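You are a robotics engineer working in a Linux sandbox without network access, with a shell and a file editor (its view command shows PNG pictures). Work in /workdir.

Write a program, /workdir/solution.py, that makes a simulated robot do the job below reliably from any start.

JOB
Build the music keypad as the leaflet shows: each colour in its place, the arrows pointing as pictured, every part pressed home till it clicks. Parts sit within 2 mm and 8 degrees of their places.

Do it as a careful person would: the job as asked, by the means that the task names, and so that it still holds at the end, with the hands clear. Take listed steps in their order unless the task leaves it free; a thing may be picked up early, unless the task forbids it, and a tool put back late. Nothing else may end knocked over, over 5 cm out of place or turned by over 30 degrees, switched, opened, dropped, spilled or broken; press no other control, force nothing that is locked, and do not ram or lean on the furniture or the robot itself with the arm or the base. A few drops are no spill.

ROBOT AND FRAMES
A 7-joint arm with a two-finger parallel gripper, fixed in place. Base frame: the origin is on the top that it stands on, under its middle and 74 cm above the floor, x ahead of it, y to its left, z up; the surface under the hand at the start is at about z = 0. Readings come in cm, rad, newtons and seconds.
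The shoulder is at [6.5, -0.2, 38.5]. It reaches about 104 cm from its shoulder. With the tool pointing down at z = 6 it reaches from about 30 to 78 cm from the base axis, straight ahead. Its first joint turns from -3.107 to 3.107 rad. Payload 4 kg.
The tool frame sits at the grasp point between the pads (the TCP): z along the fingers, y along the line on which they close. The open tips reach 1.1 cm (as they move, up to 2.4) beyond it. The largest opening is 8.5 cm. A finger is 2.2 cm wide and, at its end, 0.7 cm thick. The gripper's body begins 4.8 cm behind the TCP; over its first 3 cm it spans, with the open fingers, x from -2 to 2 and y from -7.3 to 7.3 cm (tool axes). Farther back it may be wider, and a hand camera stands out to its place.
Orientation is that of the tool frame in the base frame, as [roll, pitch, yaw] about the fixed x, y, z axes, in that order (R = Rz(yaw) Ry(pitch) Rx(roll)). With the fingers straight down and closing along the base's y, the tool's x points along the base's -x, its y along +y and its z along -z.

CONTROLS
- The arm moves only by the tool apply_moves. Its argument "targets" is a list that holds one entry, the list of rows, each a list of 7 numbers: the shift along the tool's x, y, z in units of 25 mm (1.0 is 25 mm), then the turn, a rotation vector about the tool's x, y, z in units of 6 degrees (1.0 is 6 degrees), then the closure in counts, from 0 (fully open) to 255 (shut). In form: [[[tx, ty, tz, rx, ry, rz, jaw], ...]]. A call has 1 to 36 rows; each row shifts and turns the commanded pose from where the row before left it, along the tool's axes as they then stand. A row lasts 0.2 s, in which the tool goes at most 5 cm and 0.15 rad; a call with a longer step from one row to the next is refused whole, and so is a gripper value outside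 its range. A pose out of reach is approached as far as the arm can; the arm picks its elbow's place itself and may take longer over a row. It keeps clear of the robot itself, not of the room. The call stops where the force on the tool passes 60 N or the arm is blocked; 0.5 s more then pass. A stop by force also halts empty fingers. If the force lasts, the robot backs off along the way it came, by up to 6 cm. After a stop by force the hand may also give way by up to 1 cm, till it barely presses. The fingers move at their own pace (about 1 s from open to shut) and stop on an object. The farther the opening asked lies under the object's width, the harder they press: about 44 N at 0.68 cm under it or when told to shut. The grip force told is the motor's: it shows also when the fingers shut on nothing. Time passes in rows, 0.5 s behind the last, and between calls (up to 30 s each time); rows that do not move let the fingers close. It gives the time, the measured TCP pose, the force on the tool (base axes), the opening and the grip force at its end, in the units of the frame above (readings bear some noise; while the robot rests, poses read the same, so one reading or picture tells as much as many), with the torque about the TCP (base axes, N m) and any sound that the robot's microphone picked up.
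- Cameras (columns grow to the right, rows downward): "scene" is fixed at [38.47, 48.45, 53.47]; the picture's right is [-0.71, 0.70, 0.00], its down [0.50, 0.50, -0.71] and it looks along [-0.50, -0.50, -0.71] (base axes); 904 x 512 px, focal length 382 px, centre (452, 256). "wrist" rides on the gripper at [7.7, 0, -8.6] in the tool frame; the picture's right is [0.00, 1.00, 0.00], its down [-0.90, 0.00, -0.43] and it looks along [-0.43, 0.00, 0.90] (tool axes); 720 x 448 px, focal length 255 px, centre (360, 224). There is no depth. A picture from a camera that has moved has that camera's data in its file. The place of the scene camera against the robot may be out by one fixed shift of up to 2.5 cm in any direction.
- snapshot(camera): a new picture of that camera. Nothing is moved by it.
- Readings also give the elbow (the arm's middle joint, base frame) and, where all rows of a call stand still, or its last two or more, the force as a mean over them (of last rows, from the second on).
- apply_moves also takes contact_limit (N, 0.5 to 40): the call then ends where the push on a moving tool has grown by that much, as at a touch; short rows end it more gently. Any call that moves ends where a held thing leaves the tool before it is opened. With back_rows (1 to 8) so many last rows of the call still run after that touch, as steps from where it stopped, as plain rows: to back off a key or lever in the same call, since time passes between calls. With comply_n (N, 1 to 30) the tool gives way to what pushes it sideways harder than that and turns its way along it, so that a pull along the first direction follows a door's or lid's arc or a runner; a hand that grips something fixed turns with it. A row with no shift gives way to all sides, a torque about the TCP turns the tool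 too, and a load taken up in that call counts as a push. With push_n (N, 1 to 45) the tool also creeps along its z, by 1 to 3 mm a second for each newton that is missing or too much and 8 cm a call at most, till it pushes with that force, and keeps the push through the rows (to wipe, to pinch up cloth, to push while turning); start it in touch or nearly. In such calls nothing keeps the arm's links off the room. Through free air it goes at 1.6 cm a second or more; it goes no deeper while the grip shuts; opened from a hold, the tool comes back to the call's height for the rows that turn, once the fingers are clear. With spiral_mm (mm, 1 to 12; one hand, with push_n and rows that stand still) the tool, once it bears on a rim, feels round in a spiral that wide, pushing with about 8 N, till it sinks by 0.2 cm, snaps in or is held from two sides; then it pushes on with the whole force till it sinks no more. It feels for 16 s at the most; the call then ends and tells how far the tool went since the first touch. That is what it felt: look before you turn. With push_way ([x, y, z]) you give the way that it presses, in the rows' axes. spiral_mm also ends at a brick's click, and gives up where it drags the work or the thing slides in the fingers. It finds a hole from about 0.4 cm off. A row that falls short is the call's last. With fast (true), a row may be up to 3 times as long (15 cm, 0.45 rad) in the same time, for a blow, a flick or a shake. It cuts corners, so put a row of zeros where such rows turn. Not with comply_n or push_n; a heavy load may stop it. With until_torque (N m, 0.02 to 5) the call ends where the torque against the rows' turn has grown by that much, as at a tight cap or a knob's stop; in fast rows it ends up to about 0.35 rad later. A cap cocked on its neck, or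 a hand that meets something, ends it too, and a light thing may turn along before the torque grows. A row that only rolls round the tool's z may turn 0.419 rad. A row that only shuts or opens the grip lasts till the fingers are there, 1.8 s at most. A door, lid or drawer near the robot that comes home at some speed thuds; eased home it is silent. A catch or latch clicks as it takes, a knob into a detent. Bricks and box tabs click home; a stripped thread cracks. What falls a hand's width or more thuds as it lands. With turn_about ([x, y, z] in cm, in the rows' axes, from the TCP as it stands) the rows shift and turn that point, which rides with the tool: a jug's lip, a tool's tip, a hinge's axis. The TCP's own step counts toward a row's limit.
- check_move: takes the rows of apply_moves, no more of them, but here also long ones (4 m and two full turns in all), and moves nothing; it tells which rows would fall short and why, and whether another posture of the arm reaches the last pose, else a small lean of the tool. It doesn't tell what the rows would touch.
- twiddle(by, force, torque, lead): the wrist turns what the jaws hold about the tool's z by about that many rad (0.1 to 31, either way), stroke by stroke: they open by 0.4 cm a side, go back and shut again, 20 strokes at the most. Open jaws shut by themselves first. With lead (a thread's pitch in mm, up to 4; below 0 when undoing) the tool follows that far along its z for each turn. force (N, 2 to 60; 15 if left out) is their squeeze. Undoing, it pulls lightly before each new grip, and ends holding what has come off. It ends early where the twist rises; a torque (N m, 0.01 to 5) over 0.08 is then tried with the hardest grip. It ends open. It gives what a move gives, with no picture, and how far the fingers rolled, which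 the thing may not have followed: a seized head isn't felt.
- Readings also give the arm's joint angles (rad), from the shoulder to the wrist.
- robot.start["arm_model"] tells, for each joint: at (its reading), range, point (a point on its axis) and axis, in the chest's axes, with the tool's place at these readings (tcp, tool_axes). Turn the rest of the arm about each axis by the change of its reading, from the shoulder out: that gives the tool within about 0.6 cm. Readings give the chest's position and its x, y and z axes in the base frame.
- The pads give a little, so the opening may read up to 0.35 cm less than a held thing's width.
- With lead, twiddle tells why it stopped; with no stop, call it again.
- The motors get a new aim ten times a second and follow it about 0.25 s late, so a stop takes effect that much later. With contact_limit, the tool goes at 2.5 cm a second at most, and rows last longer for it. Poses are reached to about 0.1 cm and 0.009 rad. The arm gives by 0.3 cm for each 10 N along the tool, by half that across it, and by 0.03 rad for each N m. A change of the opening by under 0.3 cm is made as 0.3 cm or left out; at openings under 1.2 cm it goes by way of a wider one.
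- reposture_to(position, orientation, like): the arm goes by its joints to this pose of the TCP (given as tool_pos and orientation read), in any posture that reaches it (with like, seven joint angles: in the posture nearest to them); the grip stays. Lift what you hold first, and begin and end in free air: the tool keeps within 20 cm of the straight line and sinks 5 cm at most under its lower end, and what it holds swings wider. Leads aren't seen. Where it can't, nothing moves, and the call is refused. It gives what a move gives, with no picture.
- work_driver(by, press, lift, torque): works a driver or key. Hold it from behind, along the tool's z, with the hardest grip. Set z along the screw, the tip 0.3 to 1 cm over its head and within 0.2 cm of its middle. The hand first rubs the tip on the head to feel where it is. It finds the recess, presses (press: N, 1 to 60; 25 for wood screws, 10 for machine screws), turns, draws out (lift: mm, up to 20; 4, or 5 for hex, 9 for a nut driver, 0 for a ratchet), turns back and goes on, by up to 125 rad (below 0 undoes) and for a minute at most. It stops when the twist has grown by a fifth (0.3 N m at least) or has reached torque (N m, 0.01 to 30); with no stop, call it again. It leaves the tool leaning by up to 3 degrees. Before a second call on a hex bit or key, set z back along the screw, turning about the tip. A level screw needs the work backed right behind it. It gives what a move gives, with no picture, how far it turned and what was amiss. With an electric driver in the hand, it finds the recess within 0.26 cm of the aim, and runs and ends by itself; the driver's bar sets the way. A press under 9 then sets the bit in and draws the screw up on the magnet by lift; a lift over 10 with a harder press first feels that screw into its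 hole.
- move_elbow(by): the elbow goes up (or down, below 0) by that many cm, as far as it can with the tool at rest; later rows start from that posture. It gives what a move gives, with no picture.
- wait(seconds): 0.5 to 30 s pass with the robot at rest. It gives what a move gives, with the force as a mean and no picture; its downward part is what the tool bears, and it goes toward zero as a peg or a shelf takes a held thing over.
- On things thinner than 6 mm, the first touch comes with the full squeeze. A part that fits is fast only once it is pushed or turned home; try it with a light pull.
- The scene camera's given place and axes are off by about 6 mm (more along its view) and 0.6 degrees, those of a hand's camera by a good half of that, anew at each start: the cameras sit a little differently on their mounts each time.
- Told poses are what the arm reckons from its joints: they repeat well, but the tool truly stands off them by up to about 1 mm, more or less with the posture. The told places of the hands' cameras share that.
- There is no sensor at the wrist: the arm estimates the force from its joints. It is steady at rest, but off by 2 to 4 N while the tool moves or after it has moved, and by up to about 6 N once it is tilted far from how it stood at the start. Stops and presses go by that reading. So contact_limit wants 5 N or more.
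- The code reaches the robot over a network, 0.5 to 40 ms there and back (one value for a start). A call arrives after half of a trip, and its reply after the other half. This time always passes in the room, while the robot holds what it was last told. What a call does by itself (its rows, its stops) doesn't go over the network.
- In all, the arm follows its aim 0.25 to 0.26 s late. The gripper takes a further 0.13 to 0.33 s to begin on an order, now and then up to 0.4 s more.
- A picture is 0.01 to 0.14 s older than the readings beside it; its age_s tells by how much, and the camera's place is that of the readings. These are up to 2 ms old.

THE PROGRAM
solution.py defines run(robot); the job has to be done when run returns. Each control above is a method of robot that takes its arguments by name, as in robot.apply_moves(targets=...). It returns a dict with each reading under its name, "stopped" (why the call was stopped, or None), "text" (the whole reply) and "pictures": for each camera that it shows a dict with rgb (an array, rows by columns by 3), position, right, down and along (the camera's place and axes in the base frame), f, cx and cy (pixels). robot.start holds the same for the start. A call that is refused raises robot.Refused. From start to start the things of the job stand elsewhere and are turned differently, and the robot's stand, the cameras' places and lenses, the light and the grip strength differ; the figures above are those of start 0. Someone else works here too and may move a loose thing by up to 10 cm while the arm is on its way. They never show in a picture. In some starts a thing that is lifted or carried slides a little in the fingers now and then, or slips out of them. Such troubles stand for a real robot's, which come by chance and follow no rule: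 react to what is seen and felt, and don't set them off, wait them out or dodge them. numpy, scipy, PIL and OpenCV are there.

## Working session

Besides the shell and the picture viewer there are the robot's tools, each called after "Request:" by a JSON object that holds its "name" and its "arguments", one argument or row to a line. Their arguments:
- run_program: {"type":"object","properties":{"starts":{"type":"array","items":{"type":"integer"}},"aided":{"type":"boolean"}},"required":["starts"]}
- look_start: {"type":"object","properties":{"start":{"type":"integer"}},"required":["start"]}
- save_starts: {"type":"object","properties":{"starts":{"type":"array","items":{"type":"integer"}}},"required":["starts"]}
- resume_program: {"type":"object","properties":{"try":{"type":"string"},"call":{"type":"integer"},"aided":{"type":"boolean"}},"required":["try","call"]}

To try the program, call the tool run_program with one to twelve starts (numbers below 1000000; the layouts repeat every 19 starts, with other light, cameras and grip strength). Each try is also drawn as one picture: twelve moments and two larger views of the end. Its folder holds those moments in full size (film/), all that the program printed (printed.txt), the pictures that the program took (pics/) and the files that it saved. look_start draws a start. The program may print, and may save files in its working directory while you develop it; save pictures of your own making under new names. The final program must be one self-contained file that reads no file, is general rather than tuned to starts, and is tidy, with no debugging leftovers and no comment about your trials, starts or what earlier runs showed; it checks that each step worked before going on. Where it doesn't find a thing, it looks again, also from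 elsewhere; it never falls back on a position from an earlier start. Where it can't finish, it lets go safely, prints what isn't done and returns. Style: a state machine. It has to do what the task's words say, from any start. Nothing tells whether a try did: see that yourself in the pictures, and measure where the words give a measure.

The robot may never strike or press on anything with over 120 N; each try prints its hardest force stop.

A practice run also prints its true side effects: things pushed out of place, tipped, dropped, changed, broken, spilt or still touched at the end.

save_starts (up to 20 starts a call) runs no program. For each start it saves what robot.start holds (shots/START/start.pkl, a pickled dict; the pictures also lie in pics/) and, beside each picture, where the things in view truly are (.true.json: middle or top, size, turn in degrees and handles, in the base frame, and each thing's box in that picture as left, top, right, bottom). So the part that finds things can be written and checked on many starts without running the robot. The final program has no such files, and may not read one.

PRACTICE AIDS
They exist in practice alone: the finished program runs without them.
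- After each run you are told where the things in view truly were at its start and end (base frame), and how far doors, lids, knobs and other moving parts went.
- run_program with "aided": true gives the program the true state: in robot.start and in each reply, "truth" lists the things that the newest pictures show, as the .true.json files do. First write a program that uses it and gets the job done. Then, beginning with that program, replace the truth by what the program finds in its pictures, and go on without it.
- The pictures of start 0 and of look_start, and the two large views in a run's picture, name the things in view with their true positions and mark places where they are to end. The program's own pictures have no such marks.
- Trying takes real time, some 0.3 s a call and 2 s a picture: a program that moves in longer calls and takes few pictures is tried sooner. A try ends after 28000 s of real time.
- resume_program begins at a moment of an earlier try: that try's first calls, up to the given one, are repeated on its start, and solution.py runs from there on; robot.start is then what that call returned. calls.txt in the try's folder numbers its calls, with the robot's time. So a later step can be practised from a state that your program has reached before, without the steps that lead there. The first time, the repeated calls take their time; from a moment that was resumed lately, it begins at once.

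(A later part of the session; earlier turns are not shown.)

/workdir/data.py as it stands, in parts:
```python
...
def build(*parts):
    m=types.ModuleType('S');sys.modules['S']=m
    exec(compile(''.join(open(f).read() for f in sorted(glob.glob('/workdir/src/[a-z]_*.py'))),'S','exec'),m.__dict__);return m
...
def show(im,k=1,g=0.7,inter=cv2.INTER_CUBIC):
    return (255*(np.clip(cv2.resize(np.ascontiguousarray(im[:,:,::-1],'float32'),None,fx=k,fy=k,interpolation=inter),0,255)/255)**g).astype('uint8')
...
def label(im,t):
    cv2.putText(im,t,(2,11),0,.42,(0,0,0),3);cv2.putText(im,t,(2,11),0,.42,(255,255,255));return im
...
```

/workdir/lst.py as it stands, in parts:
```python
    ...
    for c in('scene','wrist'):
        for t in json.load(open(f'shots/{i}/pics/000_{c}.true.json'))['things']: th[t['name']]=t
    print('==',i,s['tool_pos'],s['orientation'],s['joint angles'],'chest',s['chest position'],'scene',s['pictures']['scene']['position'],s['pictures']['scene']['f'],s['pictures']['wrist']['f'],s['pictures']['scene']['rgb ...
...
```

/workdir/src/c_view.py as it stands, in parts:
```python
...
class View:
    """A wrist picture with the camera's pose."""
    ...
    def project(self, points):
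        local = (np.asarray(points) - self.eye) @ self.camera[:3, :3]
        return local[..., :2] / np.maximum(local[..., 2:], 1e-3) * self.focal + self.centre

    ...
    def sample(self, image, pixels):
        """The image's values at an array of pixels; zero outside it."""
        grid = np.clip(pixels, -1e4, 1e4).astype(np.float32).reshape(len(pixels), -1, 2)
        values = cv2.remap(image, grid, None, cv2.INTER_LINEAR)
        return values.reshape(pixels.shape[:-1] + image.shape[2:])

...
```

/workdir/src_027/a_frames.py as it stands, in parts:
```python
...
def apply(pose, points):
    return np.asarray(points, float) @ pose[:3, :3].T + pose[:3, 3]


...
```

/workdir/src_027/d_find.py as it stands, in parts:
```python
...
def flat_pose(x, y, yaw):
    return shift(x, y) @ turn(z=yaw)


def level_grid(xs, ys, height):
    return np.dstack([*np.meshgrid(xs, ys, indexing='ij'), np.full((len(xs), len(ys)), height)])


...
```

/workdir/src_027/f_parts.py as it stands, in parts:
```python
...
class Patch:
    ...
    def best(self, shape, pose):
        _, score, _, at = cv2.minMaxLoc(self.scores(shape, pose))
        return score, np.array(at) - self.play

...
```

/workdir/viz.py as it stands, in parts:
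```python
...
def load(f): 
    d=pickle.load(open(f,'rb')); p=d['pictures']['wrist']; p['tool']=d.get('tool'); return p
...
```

Request:
{"name": "run_program", "arguments": {
  "starts": [72,83,130,131,132,133,134,135],
  "aided": true
}}

```text
start 72: the program ran to its end; ended at 399 s after 296 calls; force stops 0; side effects: none; picture: runs/029_start72/film.png
truly, at the start (base frame, cm): keypad case middle [28.4, -48.0, 1.4], turned -117.0 degrees; blue key switch middle [36.6, -12.9, 0.9], turned -9.0 degrees; teal key cap middle [29.4, -21.8, 0.5], turned 131.0 degrees; white key cap middle [31.1, -1.7, 0.5], turned -103.0 degrees; yellow key switch middle [28.6, -28.2, 0.9], turned 171.0 degrees; pink key cap middle [18.6, -21.0, 0.5], turned 7.0 degrees; green key switch middle [19.8, -16.9, 0.9], turned 162.0 degrees; volume knob middle [38.4, -24.5, 0.8], turned 36.0 degrees; keypad leaflet middle [54.9, -23.9, 13.3], turned -93.0 degrees
truly, at the end (base frame, cm): keypad case middle [28.7, -48.0, 1.4], turned -117.0 degrees; teal key cap middle [30.6, -44.3, 2.9], turned -117.0 degrees; white key cap middle [29.7, -46.0, 2.9], turned -117.0 degrees; pink key cap middle [28.8, -47.7, 2.9], turned -26.0 degrees; orange key cap middle [28.0, -49.4, 2.9], turned -117.0 degrees; volume knob middle [26.7, -51.9, 2.5], turned -50.0 degrees; keypad leaflet middle [54.9, -23.9, 13.3], turned -93.0 degrees; switch holder middle [24.2, -6.2, 0.4], turned -85.0 degrees
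The keypad is built.
{} calls 296 pics 75 t 398.5 cpu 27 maxf 24

start 83: the program ran to its end; ended at 520 s after 369 calls; force stops 0; side effects: none; picture: runs/029_start83/film.png
truly, at the start (base frame, cm): keypad case middle [57.3, 6.4, 1.4], turned 21.0 degrees; blue key switch middle [51.0, -3.1, 0.9], turned 99.0 degrees; teal key cap middle [72.3, 12.6, 0.5], turned -179.0 degrees; red key switch middle [68.4, -1.9, 0.9], turned 67.0 degrees; white key cap middle [54.5, -9.8, 0.5], turned -62.0 degrees; yellow key switch middle [69.2, 8.6, 0.9], turned -107.0 degrees; pink key cap middle [75.6, -5.2, 0.5], turned 46.0 degrees; green key switch middle [38.3, 12.6, 0.9], turned 83.0 degrees; orange key cap middle [48.8, -16.1, 0.5], turned -75.0 degrees; volume knob middle [55.1, -4.1, 0.8], turned -68.0 degrees; switch holder middle [39.9, 2.7, 0.4], turned 0.0 degrees; keypad leaflet middle [50.2, 29.4, 13.3], turned 0.0 degrees
truly, at the end (base frame, cm): keypad case middle [57.4, 6.5, 1.4], turned 21.0 degrees; teal key cap middle [53.6, 5.0, 2.9], turned 21.0 degrees; white key cap middle [55.3, 5.7, 2.9], turned 21.0 degrees; pink key cap middle [57.1, 6.4, 2.9], turned 111.0 degrees; orange key cap middle [58.9, 7.0, 2.9], turned 21.0 degrees; volume knob middle [61.5, 8.0, 2.5], turned -41.0 degrees; switch holder middle [39.9, 2.7, 0.4], turned 0.0 degrees; keypad leaflet middle [50.2, 29.4, 13.3], turned 0.0 degrees
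grasp: the red switch was not gripped well
set_down: the teal cap slipped out
insert: the white cap slid in the fingers
carry: the orange cap slipped out
The keypad is built.
{'white cap set down': 1, 'orange cap set down': 1} calls 369 pics 96 t 520.2 cpu 48 maxf 32

start 130: the program ran to its end; ended at 366 s after 287 calls; force stops 0; side effects: none; picture: runs/029_start130/film.png
truly, at the start (base frame, cm): keypad case middle [34.9, 14.5, 1.4], turned 51.0 degrees; blue key switch middle [2.0, 23.4, 0.9], turned 19.0 degrees; teal key cap middle [48.0, 13.4, 0.5], turned 74.0 degrees; red key switch middle [43.2, 28.4, 0.9], turned 31.0 degrees; white key cap middle [50.4, 25.4, 0.5], turned 139.0 degrees; yellow key switch middle [45.5, 23.6, 0.9], turned -1.0 degrees; pink key cap middle [59.0, 26.5, 0.5], turned 122.0 degrees; green key switch middle [22.2, 34.0, 0.9], turned -51.0 degrees; orange key cap middle [52.6, 19.4, 0.5], turned 39.0 degrees; volume knob middle [30.6, 24.2, 0.8], turned 128.0 degrees; keypad leaflet middle [21.4, 52.6, 13.3], turned 9.0 degrees; switch holder middle [15.3, 22.7, 0.4], turned 3.0 degrees
truly, at the end (base frame, cm): keypad case middle [35.0, 14.4, 1.4], turned 51.0 degrees; teal key cap middle [32.4, 11.2, 2.9], turned 51.0 degrees; white key cap middle [33.6, 12.7, 2.9], turned 52.0 degrees; pink key cap middle [34.8, 14.2, 2.9], turned 141.0 degrees; orange key cap middle [36.0, 15.7, 2.9], turned 51.0 degrees; volume knob middle [37.7, 17.9, 2.5], turned 134.0 degrees; switch holder middle [15.3, 22.7, 0.4], turned 3.0 degrees; keypad leaflet middle [21.4, 52.6, 13.3], turned 9.0 degrees
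The keypad is built.
{'blue switch set down': 1} calls 287 pics 70 t 365.8 cpu 29 maxf 25

start 131: the program ran to its end; ended at 553 s after 373 calls; force stops 0; side effects: none; picture: runs/029_start131/film.png
truly, at the start (base frame, cm): keypad case middle [56.5, 45.5, 1.4], turned 120.0 degrees; blue key switch middle [30.5, 47.0, 0.9], turned 9.0 degrees; teal key cap middle [41.0, 32.5, 0.5], turned -173.0 degrees; red key switch middle [49.1, 36.4, 0.9], turned 145.0 degrees; white key cap middle [60.4, 14.1, 0.5], turned 166.0 degrees; yellow key switch middle [48.5, 30.7, 0.9], turned -93.0 degrees; pink key cap middle [72.7, 24.4, 0.5], turned -166.0 degrees; green key switch middle [59.1, 20.6, 0.9], turned 37.0 degrees; orange key cap middle [44.7, 42.1, 0.5], turned -37.0 degrees; volume knob middle [58.4, 30.7, 0.8], turned 124.0 degrees; switch holder middle [31.7, 32.0, 0.4], turned 2.0 degrees; keypad leaflet middle [49.2, 64.4, 13.3], turned 4.0 degrees
truly, at the end (base frame, cm): keypad case middle [55.5, 46.1, 1.4], turned 120.0 degrees; teal key cap middle [57.6, 42.5, 2.9], turned 120.0 degrees; white key cap middle [56.6, 44.2, 2.9], turned 121.0 degrees; pink key cap middle [55.6, 45.8, 2.9], turned -59.0 degrees; orange key cap middle [54.7, 47.5, 2.9], turned 120.0 degrees; volume knob middle [53.3, 49.9, 2.5], turned -145.0 degrees; keypad leaflet middle [49.2, 64.4, 13.3], turned 4.0 degrees; switch holder middle [31.7, 32.0, 0.4], turned 2.0 degrees
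carry: the teal cap slipped out
The keypad is built.
{'red switch set down': 2} calls 373 pics 100 t 553.4 cpu 60 maxf 24

start 132: the program ran to its end; ended at 460 s after 326 calls; force stops 0; side effects: none; picture: runs/029_start132/film.png
truly, at the start (base frame, cm): keypad case middle [32.8, 31.6, 1.4], turned 12.0 degrees; blue key switch middle [17.8, 26.2, 0.9], turned 164.0 degrees; teal key cap middle [18.1, 22.7, 0.5], turned 90.0 degrees; red key switch middle [32.9, 23.4, 0.9], turned -94.0 degrees; white key cap middle [31.3, 10.3, 0.5], turned -161.0 degrees; yellow key switch middle [16.2, 13.1, 0.9], turned 22.0 degrees; pink key cap middle [56.8, 30.1, 0.5], turned -134.0 degrees; green key switch middle [30.2, 5.2, 0.9], turned -17.0 degrees; orange key cap middle [23.2, 31.8, 0.5], turned -52.0 degrees; volume knob middle [31.1, 16.5, 0.8], turned -14.0 degrees; keypad leaflet middle [26.9, 52.6, 13.3], turned -4.0 degrees; switch holder middle [8.7, 22.3, 0.4], turned 6.0 degrees
truly, at the end (base frame, cm): keypad case middle [41.9, 30.1, 1.4], turned 11.0 degrees; teal key cap middle [37.9, 29.4, 2.9], turned 11.0 degrees; white key cap middle [39.8, 29.7, 2.9], turned 11.0 degrees; pink key cap middle [41.6, 30.1, 2.9], turned -170.0 degrees; orange key cap middle [43.5, 30.4, 2.9], turned 11.0 degrees; volume knob middle [46.3, 31.0, 2.5], turned -34.0 degrees; keypad leaflet middle [26.9, 52.6, 13.3], turned -4.0 degrees; switch holder middle [8.7, 22.3, 0.4], turned 6.0 degrees
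insert: the orange cap slid in the fingers
The keypad is built.
{'yellow switch set down': 1, 'orange cap set down': 1} calls 326 pics 82 t 459.8 cpu 40 maxf 27

start 133: the program ran to its end; ended at 567 s after 377 calls; force stops 0; side effects: none; picture: runs/029_start133/film.png
truly, at the start (base frame, cm): keypad case middle [36.1, 1.8, 1.4], turned -93.0 degrees; blue key switch middle [8.8, 29.7, 0.9], turned -116.0 degrees; teal key cap middle [43.0, 20.4, 0.5], turned 178.0 degrees; red key switch middle [25.1, 14.5, 0.9], turned -75.0 degrees; white key cap middle [41.3, 12.2, 0.5], turned -37.0 degrees; yellow key switch middle [26.6, 10.6, 0.9], turned 38.0 degrees; pink key cap middle [26.4, 27.6, 0.5], turned -165.0 degrees; green key switch middle [33.7, 22.0, 0.9], turned 27.0 degrees; orange key cap middle [21.1, 25.1, 0.5], turned 149.0 degrees; volume knob middle [12.5, 23.1, 0.8], turned -35.0 degrees
truly, at the end (base frame, cm): keypad case middle [36.1, 1.8, 1.4], turned -93.0 degrees; teal key cap middle [36.3, 5.9, 2.9], turned -93.0 degrees; white key cap middle [36.2, 4.0, 2.9], turned -92.0 degrees; pink key cap middle [36.1, 2.1, 2.9], turned 87.0 degrees; orange key cap middle [36.0, 0.2, 2.9], turned -93.0 degrees; volume knob middle [35.8, -2.6, 2.5], turned 152.0 degrees; switch holder middle [4.3, 18.1, 0.4], turned 5.0 degrees
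carry: the blue switch slipped out
carry: the orange cap slipped out
set_down: the orange cap slipped out
insert: the orange cap slid in the fingers
The keypad is built.
{'blue switch set down': 2, 'orange cap set down': 1} calls 377 pics 99 t 566.9 cpu 53 maxf 27

start 134: the program ran to its end; ended at 596 s after 421 calls; force stops 0; side effects: none; picture: runs/029_start134/film.png
truly, at the start (base frame, cm): keypad case middle [71.8, 16.2, 1.4], turned 154.0 degrees; blue key switch middle [58.1, 33.4, 0.9], turned 76.0 degrees; teal key cap middle [61.5, 1.7, 0.5], turned -19.0 degrees; red key switch middle [54.9, 23.4, 0.9], turned -151.0 degrees; white key cap middle [62.1, 21.5, 0.5], turned -98.0 degrees; yellow key switch middle [59.6, 17.5, 0.9], turned -15.0 degrees; pink key cap middle [46.1, 17.0, 0.5], turned -74.0 degrees; green key switch middle [50.8, 32.6, 0.9], turned -72.0 degrees; orange key cap middle [67.9, 31.0, 0.5], turned -132.0 degrees; volume knob middle [58.0, 11.9, 0.8], turned -11.0 degrees; switch holder middle [40.7, 10.1, 0.4], turned 40.0 degrees
truly, at the end (base frame, cm): keypad case middle [71.8, 16.2, 1.4], turned 154.0 degrees; teal key cap middle [75.5, 14.4, 2.9], turned 154.0 degrees; white key cap middle [73.8, 15.2, 2.9], turned 154.0 degrees; pink key cap middle [72.1, 16.0, 2.9], turned -115.0 degrees; orange key cap middle [70.4, 16.9, 2.9], turned 154.0 degrees; volume knob middle [67.9, 18.1, 2.5], turned -52.0 degrees; switch holder middle [40.7, 10.1, 0.4], turned 40.0 degrees; keypad leaflet middle [37.3, 38.7, 13.3], turned 37.0 degrees
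grasp: the blue switch was not gripped well
carry: the teal cap slipped out
carry: the teal cap slipped out
The keypad is built.
{'blue switch set down': 2, 'teal cap set down': 2} calls 421 pics 109 t 596.0 cpu 63 maxf 22

start 135: the program ran to its end; ended at 360 s after 270 calls; force stops 0; side effects: none; picture: runs/029_start135/film.png
truly, at the start (base frame, cm): keypad case middle [45.3, 9.5, 1.4], turned -101.0 degrees; blue key switch middle [55.1, 16.2, 0.9], turned 66.0 degrees; teal key cap middle [50.8, 24.3, 0.5], turned 26.0 degrees; red key switch middle [13.4, 27.0, 0.9], turned -18.0 degrees; white key cap middle [59.2, 23.5, 0.5], turned -156.0 degrees; yellow key switch middle [34.7, 11.6, 0.9], turned 84.0 degrees; pink key cap middle [49.4, 19.7, 0.5], turned -37.0 degrees; green key switch middle [24.8, -1.2, 0.9], turned -138.0 degrees; orange key cap middle [29.6, 20.0, 0.5], turned 161.0 degrees; volume knob middle [56.7, -3.4, 0.8], turned -173.0 degrees
truly, at the end (base frame, cm): keypad case middle [45.3, 9.6, 1.4], turned -101.0 degrees; teal key cap middle [46.1, 13.7, 2.9], turned -101.0 degrees; white key cap middle [45.7, 11.8, 2.9], turned -101.0 degrees; pink key cap middle [45.4, 9.9, 2.9], turned 169.0 degrees; orange key cap middle [45.0, 8.0, 2.9], turned -101.0 degrees; volume knob middle [44.5, 5.3, 2.5], turned 94.0 degrees; switch holder middle [19.1, 14.5, 0.4], turned -2.0 degrees; keypad leaflet middle [29.4, 44.0, 13.3], turned 6.0 degrees
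The keypad is built.
{} calls 270 pics 65 t 359.9 cpu 23 maxf 23
```

```bash
cd /workdir && grep -E "share|SPIRAL|height|TROUBLE|  pick" runs/029_start131/log.txt | cut -c1-200; grep -h "share" runs/029_*/log.txt | awk '{print $2,$3,$4,$5,$6,$7}' | tr -d '[]' | sort -k5 -n | head -5
```

```text
  pick [ 1.08 53.33  2.95 -0.92 -0.    0.  ] to [ 0.68 67.36  3.88  1.42 -0.   -0.  ] FIT 2.86
   case [0.87 0.67] height 0.31 0.31 -> verify
  share blue switch True [0.75 1.  ] [-0.09  0.    0.01] case [0.89 0.71] [56.56 45.52  0.  ]
  height -0.07
  share blue switch True [0.71 1.  ] [-0.04  0.   -0.  ] case [0.86 0.67] [56.55 45.57 -0.  ]
  pick [ 0.6  54.36  2.65 -0.5  -0.   -0.  ] to [ 0.5  64.41  2.82  0.   -0.    0.61] MOVE 2.86
  pick [ 0.5  45.69  2.7   0.02 -0.    0.  ] to [ 0.5  68.6   2.67 -0.   -0.    0.75] MOVE 2.86
  pick [ 0.51 28.67  2.77 -0.03 -0.02 -0.59] to [ 0.71 67.72  3.88  1.39 -0.   -0.  ] FIT 2.86
   case [0.84 0.74] height 0.28 0.27 -> verify
  share red switch True [0.69 1.  ] [-0.08 -0.    0.01] case [0.86 0.74] [56.53 45.56  0.01]
  height -0.07
  share red switch True [0.64 1.  ] [-0.07  0.02  0.  ] case [0.88 0.75] [56.55 45.58 -0.02]
  pick [ 0.62 52.83  2.98 -0.66 -0.    0.  ] to [ 0.74 68.1   3.86  1.36 -0.   -0.  ] FIT 2.86
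     SPIRAL 291.8 [55.39, 46.37, 4.12] [-1.7, -2.9, 11.8] None | joints allow a turn about the tool's z of: [4.712, -1.92] the tool went since the first touch: [-1.09, 0.63, -0.11]
   case [0.86 0.76] height 0.42 0.28 -> verify
  height -0.06
  share yellow switch True [0.52 1.  ] [-0.03 -0.02  0.02] case [0.92 0.76] [55.52 46.19 -0.03]
  pick [ 0.37 57.38  2.97  0.29 -0.   -0.  ] to [ 0.78 68.2   3.85  1.32 -0.   -0.  ] FIT 2.86
   case [0.86 0.78] height 0.3 0.29 -> verify
  share green switch True [0.63 1.  ] [-0.04  0.    0.  ] case [0.79 0.83] [55.6  46.18 -0.05]
  height 0.0
  share green switch True [0.59 1.  ] [-0.1   0.03 -0.01] case [0.81 0.84] [55.59 46.18 -0.05]
  pick [ 0.75 47.45  2.7  -0.61 -0.    0.  ] to [ 0.7  67.07  4.99 -1.73  0.    0.  ] FIT 3.1
  TROUBLE the teal cap slipped out 0.67 ([44.6, 34.2, 0.5], 0)
  pick [ 0.73 51.32  2.69 -0.86 -0.    0.  ] to [ 0.7  67.07  4.99 -1.73  0.    0.  ] FIT 3.1
   case [0.92 0.78] height 0.21 0.09 -> verify
  share teal cap True [0.68 1.   0.95] [0.01 0.03 0.04] case [0.93 0.82] [55.48 46.19 -0.09]
  pick [ 0.26 55.82  2.71 -0.53 -0.    0.  ] to [ 0.73 67.33  4.95 -1.77  0.    0.  ] FIT 3.1
   case [0.93 0.76] height 0.21 0.16 -> verify
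  share white cap True [0.56 1.   0.94] [ 0.02 -0.01  0.03] case [0.96 0.79] [55.48 46.14 -0.08]
  pick [ 0.35 71.47  2.68 -0.1  -0.    0.  ] to [ 0.75 67.7   4.96  1.34 -0.   -0.  ] FIT 3.1
   case [0.88 0.77] height 0.06 -0.05 -> verify
  share pink cap True [0.79 1.   0.97] [0.01 0.01 0.01] case [0.81 0.75] [55.58 46.13  0.01]
  pick [ 0.82 57.28  2.64 -1.46 -0.    0.  ] to [ 0.78 68.21  5.05  1.32 -0.   -0.  ] FIT 3.1
   case [0.84 0.82] height 0.17 0.05 -> verify
  share orange cap True [0.76 1.   0.94] [-0.03  0.01  0.03] case [0.85 0.83] [55.57 46.16 -0.03]
  pick [ 0.53 61.24  2.91 -0.01 -0.    0.  ] to [ 0.82 68.98  4.57  1.28 -0.   -0.  ] FIT 3.5
     SPIRAL 545.2 [53.06, 50.32, 4.56] [-1.1, 0.2, 1.2] stopped in row 2: it sank and bears again, or is held from two sides; the commanded pose is now the measured one | joints allow a turn about the
   case [0.85 0.81] height 1.08 0.03 -> verify
  share knob True [0.72 1.  ] [-0.02 -0.01  0.02] case [0.88 0.83] [55.58 46.09 -0.08]
  share teal cap True [0.85 1.   0.96] [-0.03  0.01  0.  ] case [0.91 0.78] [55.49 46.1  -0.04]
  share white cap True [0.7  1.   0.96] [-0.04  0.01  0.03] case [0.91 0.78] [55.49 46.1  -0.04]
  share pink cap True [0.67 1.   0.96] [-0.05  0.01  0.01] case [0.91 0.78] [55.49 46.1  -0.04]
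  share orange cap True [0.62 1.   0.94] [-0.02  0.02  0.02] case [0.91 0.78] [55.49 46.1  -0.04]
  share knob True [0.6 1. ] [0.02 0.   0.02] case [0.91 0.78] [55.49 46.1  -0.04]
knob True 0.72 1.  -0.02
knob True 0.84 1.  -0.02
knob True 0.74 1.  -0.01
knob True 0.67 1.  
knob True 0.7 1.  
```

View /workdir/runs/029_start131/film.png

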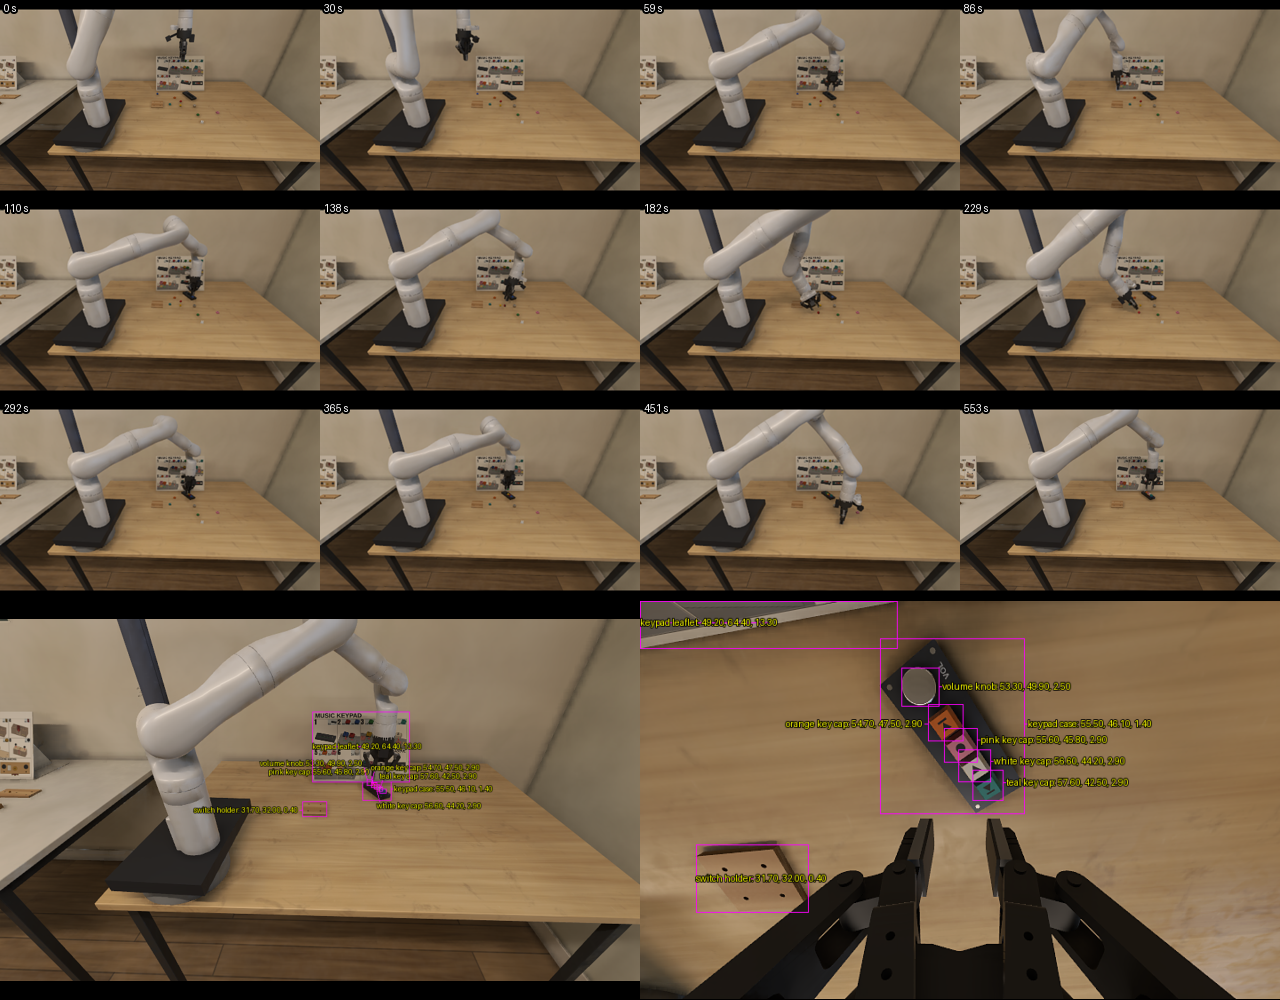

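```bash
cd /workdir && for f in runs/02[5679]_*/log.txt; do grep -B3 -A2 SPIRAL $f | grep -E "SPIRAL|height|#[0-9]+ \[|^insert" | sed -E 's/joints allow[^]]*\]//; s/the commanded pose is now the measured one//; s/stopped in row 2://' | cut -c1-210 | sed "s|^|$(echo $f | cut -d/ -f2) |"; done; echo; grep -h -A12 "^insert.*switch" runs/02[4579]_*/log.txt | grep "case.*height" | awk '{for(i=1;i<=NF;i++) if($i=="height") printf "%s/%s ", $(i+1), $(i+2)}' | tr ' ' '\n' | sort -n | tr '\n' ' '
```

```text
026_start4      #151 [39.01, 16.9, 4.38] [-1.0, -1.5, 0.5] 1.56 touch
026_start4      SPIRAL 223.2 [39.05, 17.46, 4.08] [-2.9, 0.3, 5.9] None |  the tool went since the first touch: [0.06, 0.55, -0.28]
026_start4      #152 [39.05, 17.46, 4.08] [-2.9, 0.3, 5.9] 1.56 
026_start4      #153 [39.05, 17.46, 4.08] [-4.1, -0.5, 13.2] 1.56 
026_start4      #195 [33.82, 15.41, 5.45] [-1.9, -0.4, -0.2] 1.64 touch
026_start4      SPIRAL 285.7 [33.82, 15.22, 5.07] [-0.6, 0.5, 0.2]  it sank and bears again, or is held from two sides;  |  the tool went since the first touch: [-0.01, -0.19, -0.36] heard: snap
026_start4      #196 [33.82, 15.22, 5.07] [-0.6, 0.5, 0.2] 1.64  it sank and bears again, or is held from two sides; the commanded pose i heard: snap
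026_start4      #197 [33.82, 15.23, 5.09] [-1.8, -0.3, 11.6] 1.64 
026_start4      #342 [39.32, 17.39, 5.41] [-2.9, 0.1, 0.9] 1.69 touch
026_start4      SPIRAL 521.8 [39.09, 17.44, 5.04] [-3.2, 1.3, -0.1]  it sank and bears again, or is held from two sides;  |  the tool went since the first touch: [-0.27, 0.04, -0.36] heard: snap
026_start4      #343 [39.09, 17.44, 5.04] [-3.2, 1.3, -0.1] 1.69  it sank and bears again, or is held from two sides; the commanded pose i heard: snap
026_start4      #344 [39.1, 17.45, 5.05] [-4.7, 0.0, 8.8] 1.69 
026_start4      #656 [41.9, 18.58, 5.66] [-1.0, -1.3, 0.8] 2.16 touch
026_start4      SPIRAL 1065.1 [41.7, 18.58, 4.4] [0.7, -1.7, 0.3]  it sank and bears again, or is held from two sides;  |  the tool went since the first touch: [-0.22, 0.01, -1.24] heard: snap
026_start4      #657 [41.7, 18.58, 4.4] [0.7, -1.7, 0.3] 2.16  it sank and bears again, or is held from two sides; the commanded pose i heard: snap
026_start4      #658 [41.7, 18.58, 4.4] [-0.7, -2.2, 6.9] 2.16 
027_start88 insert #92 red switch t 136.2
027_start88      #95 [32.94, 23.47, 4.38] [1.8, -0.1, 2.4] 1.56 touch
027_start88      SPIRAL 150.0 [31.91, 23.58, 4.09] [1.5, -4.1, 9.5] None |  the tool went since the first touch: [-1.04, 0.14, -0.29]
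027_start88      #96 [31.91, 23.58, 4.09] [1.5, -4.1, 9.5] 1.56 
027_start88      #97 [31.91, 23.58, 4.09] [0.4, -5.2, 19.4] 1.56 
029_start131 insert #175 yellow switch t 281.2
029_start131      #178 [56.48, 45.76, 4.26] [0.0, -1.7, -0.4] 1.55 touch
029_start131      SPIRAL 291.8 [55.39, 46.37, 4.12] [-1.7, -2.9, 11.8] None |  the tool went since the first touch: [-1.09, 0.63, -0.11]
029_start131      #179 [55.39, 46.37, 4.12] [-1.7, -2.9, 11.8] 1.55 
029_start131      #180 [55.4, 46.36, 4.12] [-1.7, -3.3, 12.0] 1.55 
029_start131 insert #360 knob t 539.5
029_start131      #363 [53.2, 50.35, 5.61] [-0.1, -0.7, -0.2] 2.21 touch
029_start131      SPIRAL 545.2 [53.06, 50.32, 4.56] [-1.1, 0.2, 1.2]  it sank and bears again, or is held from two sides;  |  the tool went since the first touch: [-0.15, -0.03, -1.06] heard: snap
029_start131      #364 [53.06, 50.32, 4.56] [-1.1, 0.2, 1.2] 2.21  it sank and bears again, or is held from two sides; the commanded pose i heard: snap
029_start131      #365 [53.06, 50.32, 4.56] [-2.7, -1.7, 5.4] 2.21 
029_start132 insert #159 green switch t 227.4
029_start132      #162 [43.52, 29.63, 4.46] [0.9, 0.3, 0.4] 1.57 touch
029_start132      SPIRAL 239.8 [43.35, 30.25, 4.23] [0.8, 3.6, 5.0] None |  the tool went since the first touch: [-0.18, 0.63, -0.2]
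029_start132      #163 [43.35, 30.25, 4.23] [0.8, 3.6, 5.0] 1.57 
029_start132      #164 [43.35, 30.25, 4.22] [-1.5, 2.4, 13.3] 1.57 
029_start132 insert #313 knob t 444.9
029_start132      #316 [46.73, 31.02, 5.53] [0.4, 0.3, -0.1] 2.2 touch
029_start132      SPIRAL 450.6 [46.74, 31.06, 4.54] [0.6, -0.7, 1.3]  it sank and bears again, or is held from two sides;  |  the tool went since the first touch: [0.0, 0.02, -1.0] heard: snap
029_start132      #317 [46.74, 31.06, 4.54] [0.6, -0.7, 1.3] 2.2  it sank and bears again, or is held from two sides; the commanded pose i heard: snap
029_start132      #318 [46.74, 31.06, 4.54] [-1.0, -1.7, 7.3] 2.2 
029_start72 insert #268 knob t 356.9
029_start72      #271 [26.3, -52.32, 5.51] [0.9, -1.1, 0.4] 2.16 touch
029_start72      SPIRAL 369.7 [26.61, -52.21, 4.63] [2.5, 1.1, -0.1]  it sank and bears again, or is held from two sides;  |  the tool went since the first touch: [0.32, 0.13, -0.04]
029_start72      #272 [26.61, -52.21, 4.63] [2.5, 1.1, -0.1] 2.16  it sank and bears again, or is held from two sides; the commanded pose i
029_start72      #273 [26.58, -52.26, 4.59] [1.0, 2.9, 6.2] 2.16 
029_start83 insert #91 red switch t 137.1
029_start83      #94 [55.87, 5.82, 4.34] [-1.0, -1.2, -0.7] 1.57 touch
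029_start83      SPIRAL 157.4 [55.7, 5.78, 4.09] [1.1, -1.9, 4.4] None |  the tool went since the first touch: [-0.18, -0.06, -0.24]
029_start83      #96 [55.7, 5.8, 4.09] [-1.6, -1.3, 13.0] 1.57 
029_start83    case [0.96 0.84] height 0.48 0.23 -> verify

0.13/0.12 0.17/0.16 0.17/0.16 0.18/0.17 0.19/0.18 0.19/0.18 0.21/0.2 0.22/0.2 0.22/0.2 0.22/0.21 0.23/0.21 0.23/0.22 0.23/0.22 0.23/0.22 0.23/0.22 0.24/0.22 0.24/0.23 0.24/0.23 0.24/0.23 0.24/0.23 0.24/0.23 0.24/0.23 0.24/0.23 0.24/0.23 0.25/0.23 0.25/0.23 0.25/0.23 0.25/0.23 0.25/0.24 0.25/0.24 0.25/0.24 0.25/0.24 0.25/0.24 0.25/0.24 0.25/0.24 0.26/0.24 0.26/0.25 0.26/0.26 0.27/0.25 0.27/0.25 0.27/0.26 0.27/0.26 0.28/0.26 0.28/0.26 0.28/0.27 0.28/0.27 0.28/0.27 0.28/0.27 0.28/0.28 0.29/0.27 0.29/0.27 0.29/0.28 0.29/0.28 0.29/0.28 0.29/0.28 0.3/0.28 0.3/0.29 0.3/0.29 0.3/0.29 0.3/0.29 0.3/0.29 0.3/0.29 0.31/0.29 0.31/0.3 0.31/0.3 0.31/0.31 0.32/0.3 0.32/0.3 0.33/0.22 0.33/0.26 0.33/0.32 0.33/0.32 0.33/0.32 0.33/0.32 0.34/0.32 0.34/0.33 0.34/0.33 0.34/0.33 0.34/0.33 0.35/0.34 0.35/0.34 0.35/0.35 0.37/0.35 0.38/0.37 0.39/0.25 0.4/0.38 0.41/0.4 0.42/0.28 0.47/0.33 0.47/0.47 0.48/0.23 0.48/0.24 0.51/0.22 
```

```bash
cd /workdir && ls shots | tr '\n' ' '; ls shots/0 shots/0/pics; cat > t19.py <<'EOF'
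from data import *
S=build();best={}
for f in sorted(glob.glob('shots/*/pics/*.true.json')):
    st=int(f.split('/')[1]);T=json.load(open(f));T=T if isinstance(T,list) else T.get('things',T)
    l=[t for t in T if 'leaflet' in t['name']]
    if not l: continue
    p=json.load(open(f.replace('.true','')));p['rgb']=np.array(Image.open(f.replace('.true.json','.png')).convert('RGB'))
    v=S.View(p,8);pose=S.flat_pose(*l[0]['centre'][:2],np.radians(l[0]['yaw']))
    g=S.level_grid(np.arange(-22,22,.14),np.arange(31,-1,-.14),0).transpose(1,0,2);X=S.apply(pose@S.SHEET,g);u=v.project(X)
    im=v.sample(v.rgb,u);cov=(im.sum(-1)>0).mean();area=cv2.contourArea(np.float32([u[0,0],u[0,-1],u[-1,-1],u[-1,0]]))
    sc=min(area,6e4)*cov**6
    if sc>best.get(st%19,(0,))[0]: best[st%19]=(sc,label(show(im).copy(),str(st)))
ims=[best[k][1] for k in sorted(best)];print(len(ims))
ims+=[ims[0]*0]*(-len(ims)%5)
cv2.imwrite('v/a.png',np.vstack([np.hstack(ims[i:i+5]) for i in range(0,len(ims),5)]))
EOF
python3 t19.py; ls v | grep -i leaf
```

```text
0 1 10 100 101 102 103 104 105 106 107 108 109 11 110 111 112 113 114 115 116 117 118 119 12 13 14 15 16 17 18 19 2 20 21 22 23 24 25 26 27 28 29 3 30 31 32 33 34 35 36 37 38 39 4 40 41 42 43 44 45 46 47 48 49 5 50 51 52 53 54 55 56 6 7 8 9 shots/0:
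pics
start.pkl

shots/0/pics:
000_scene.json
000_scene.png
000_scene.true.json
000_wrist.json
000_wrist.png
000_wrist.true.json
18
```

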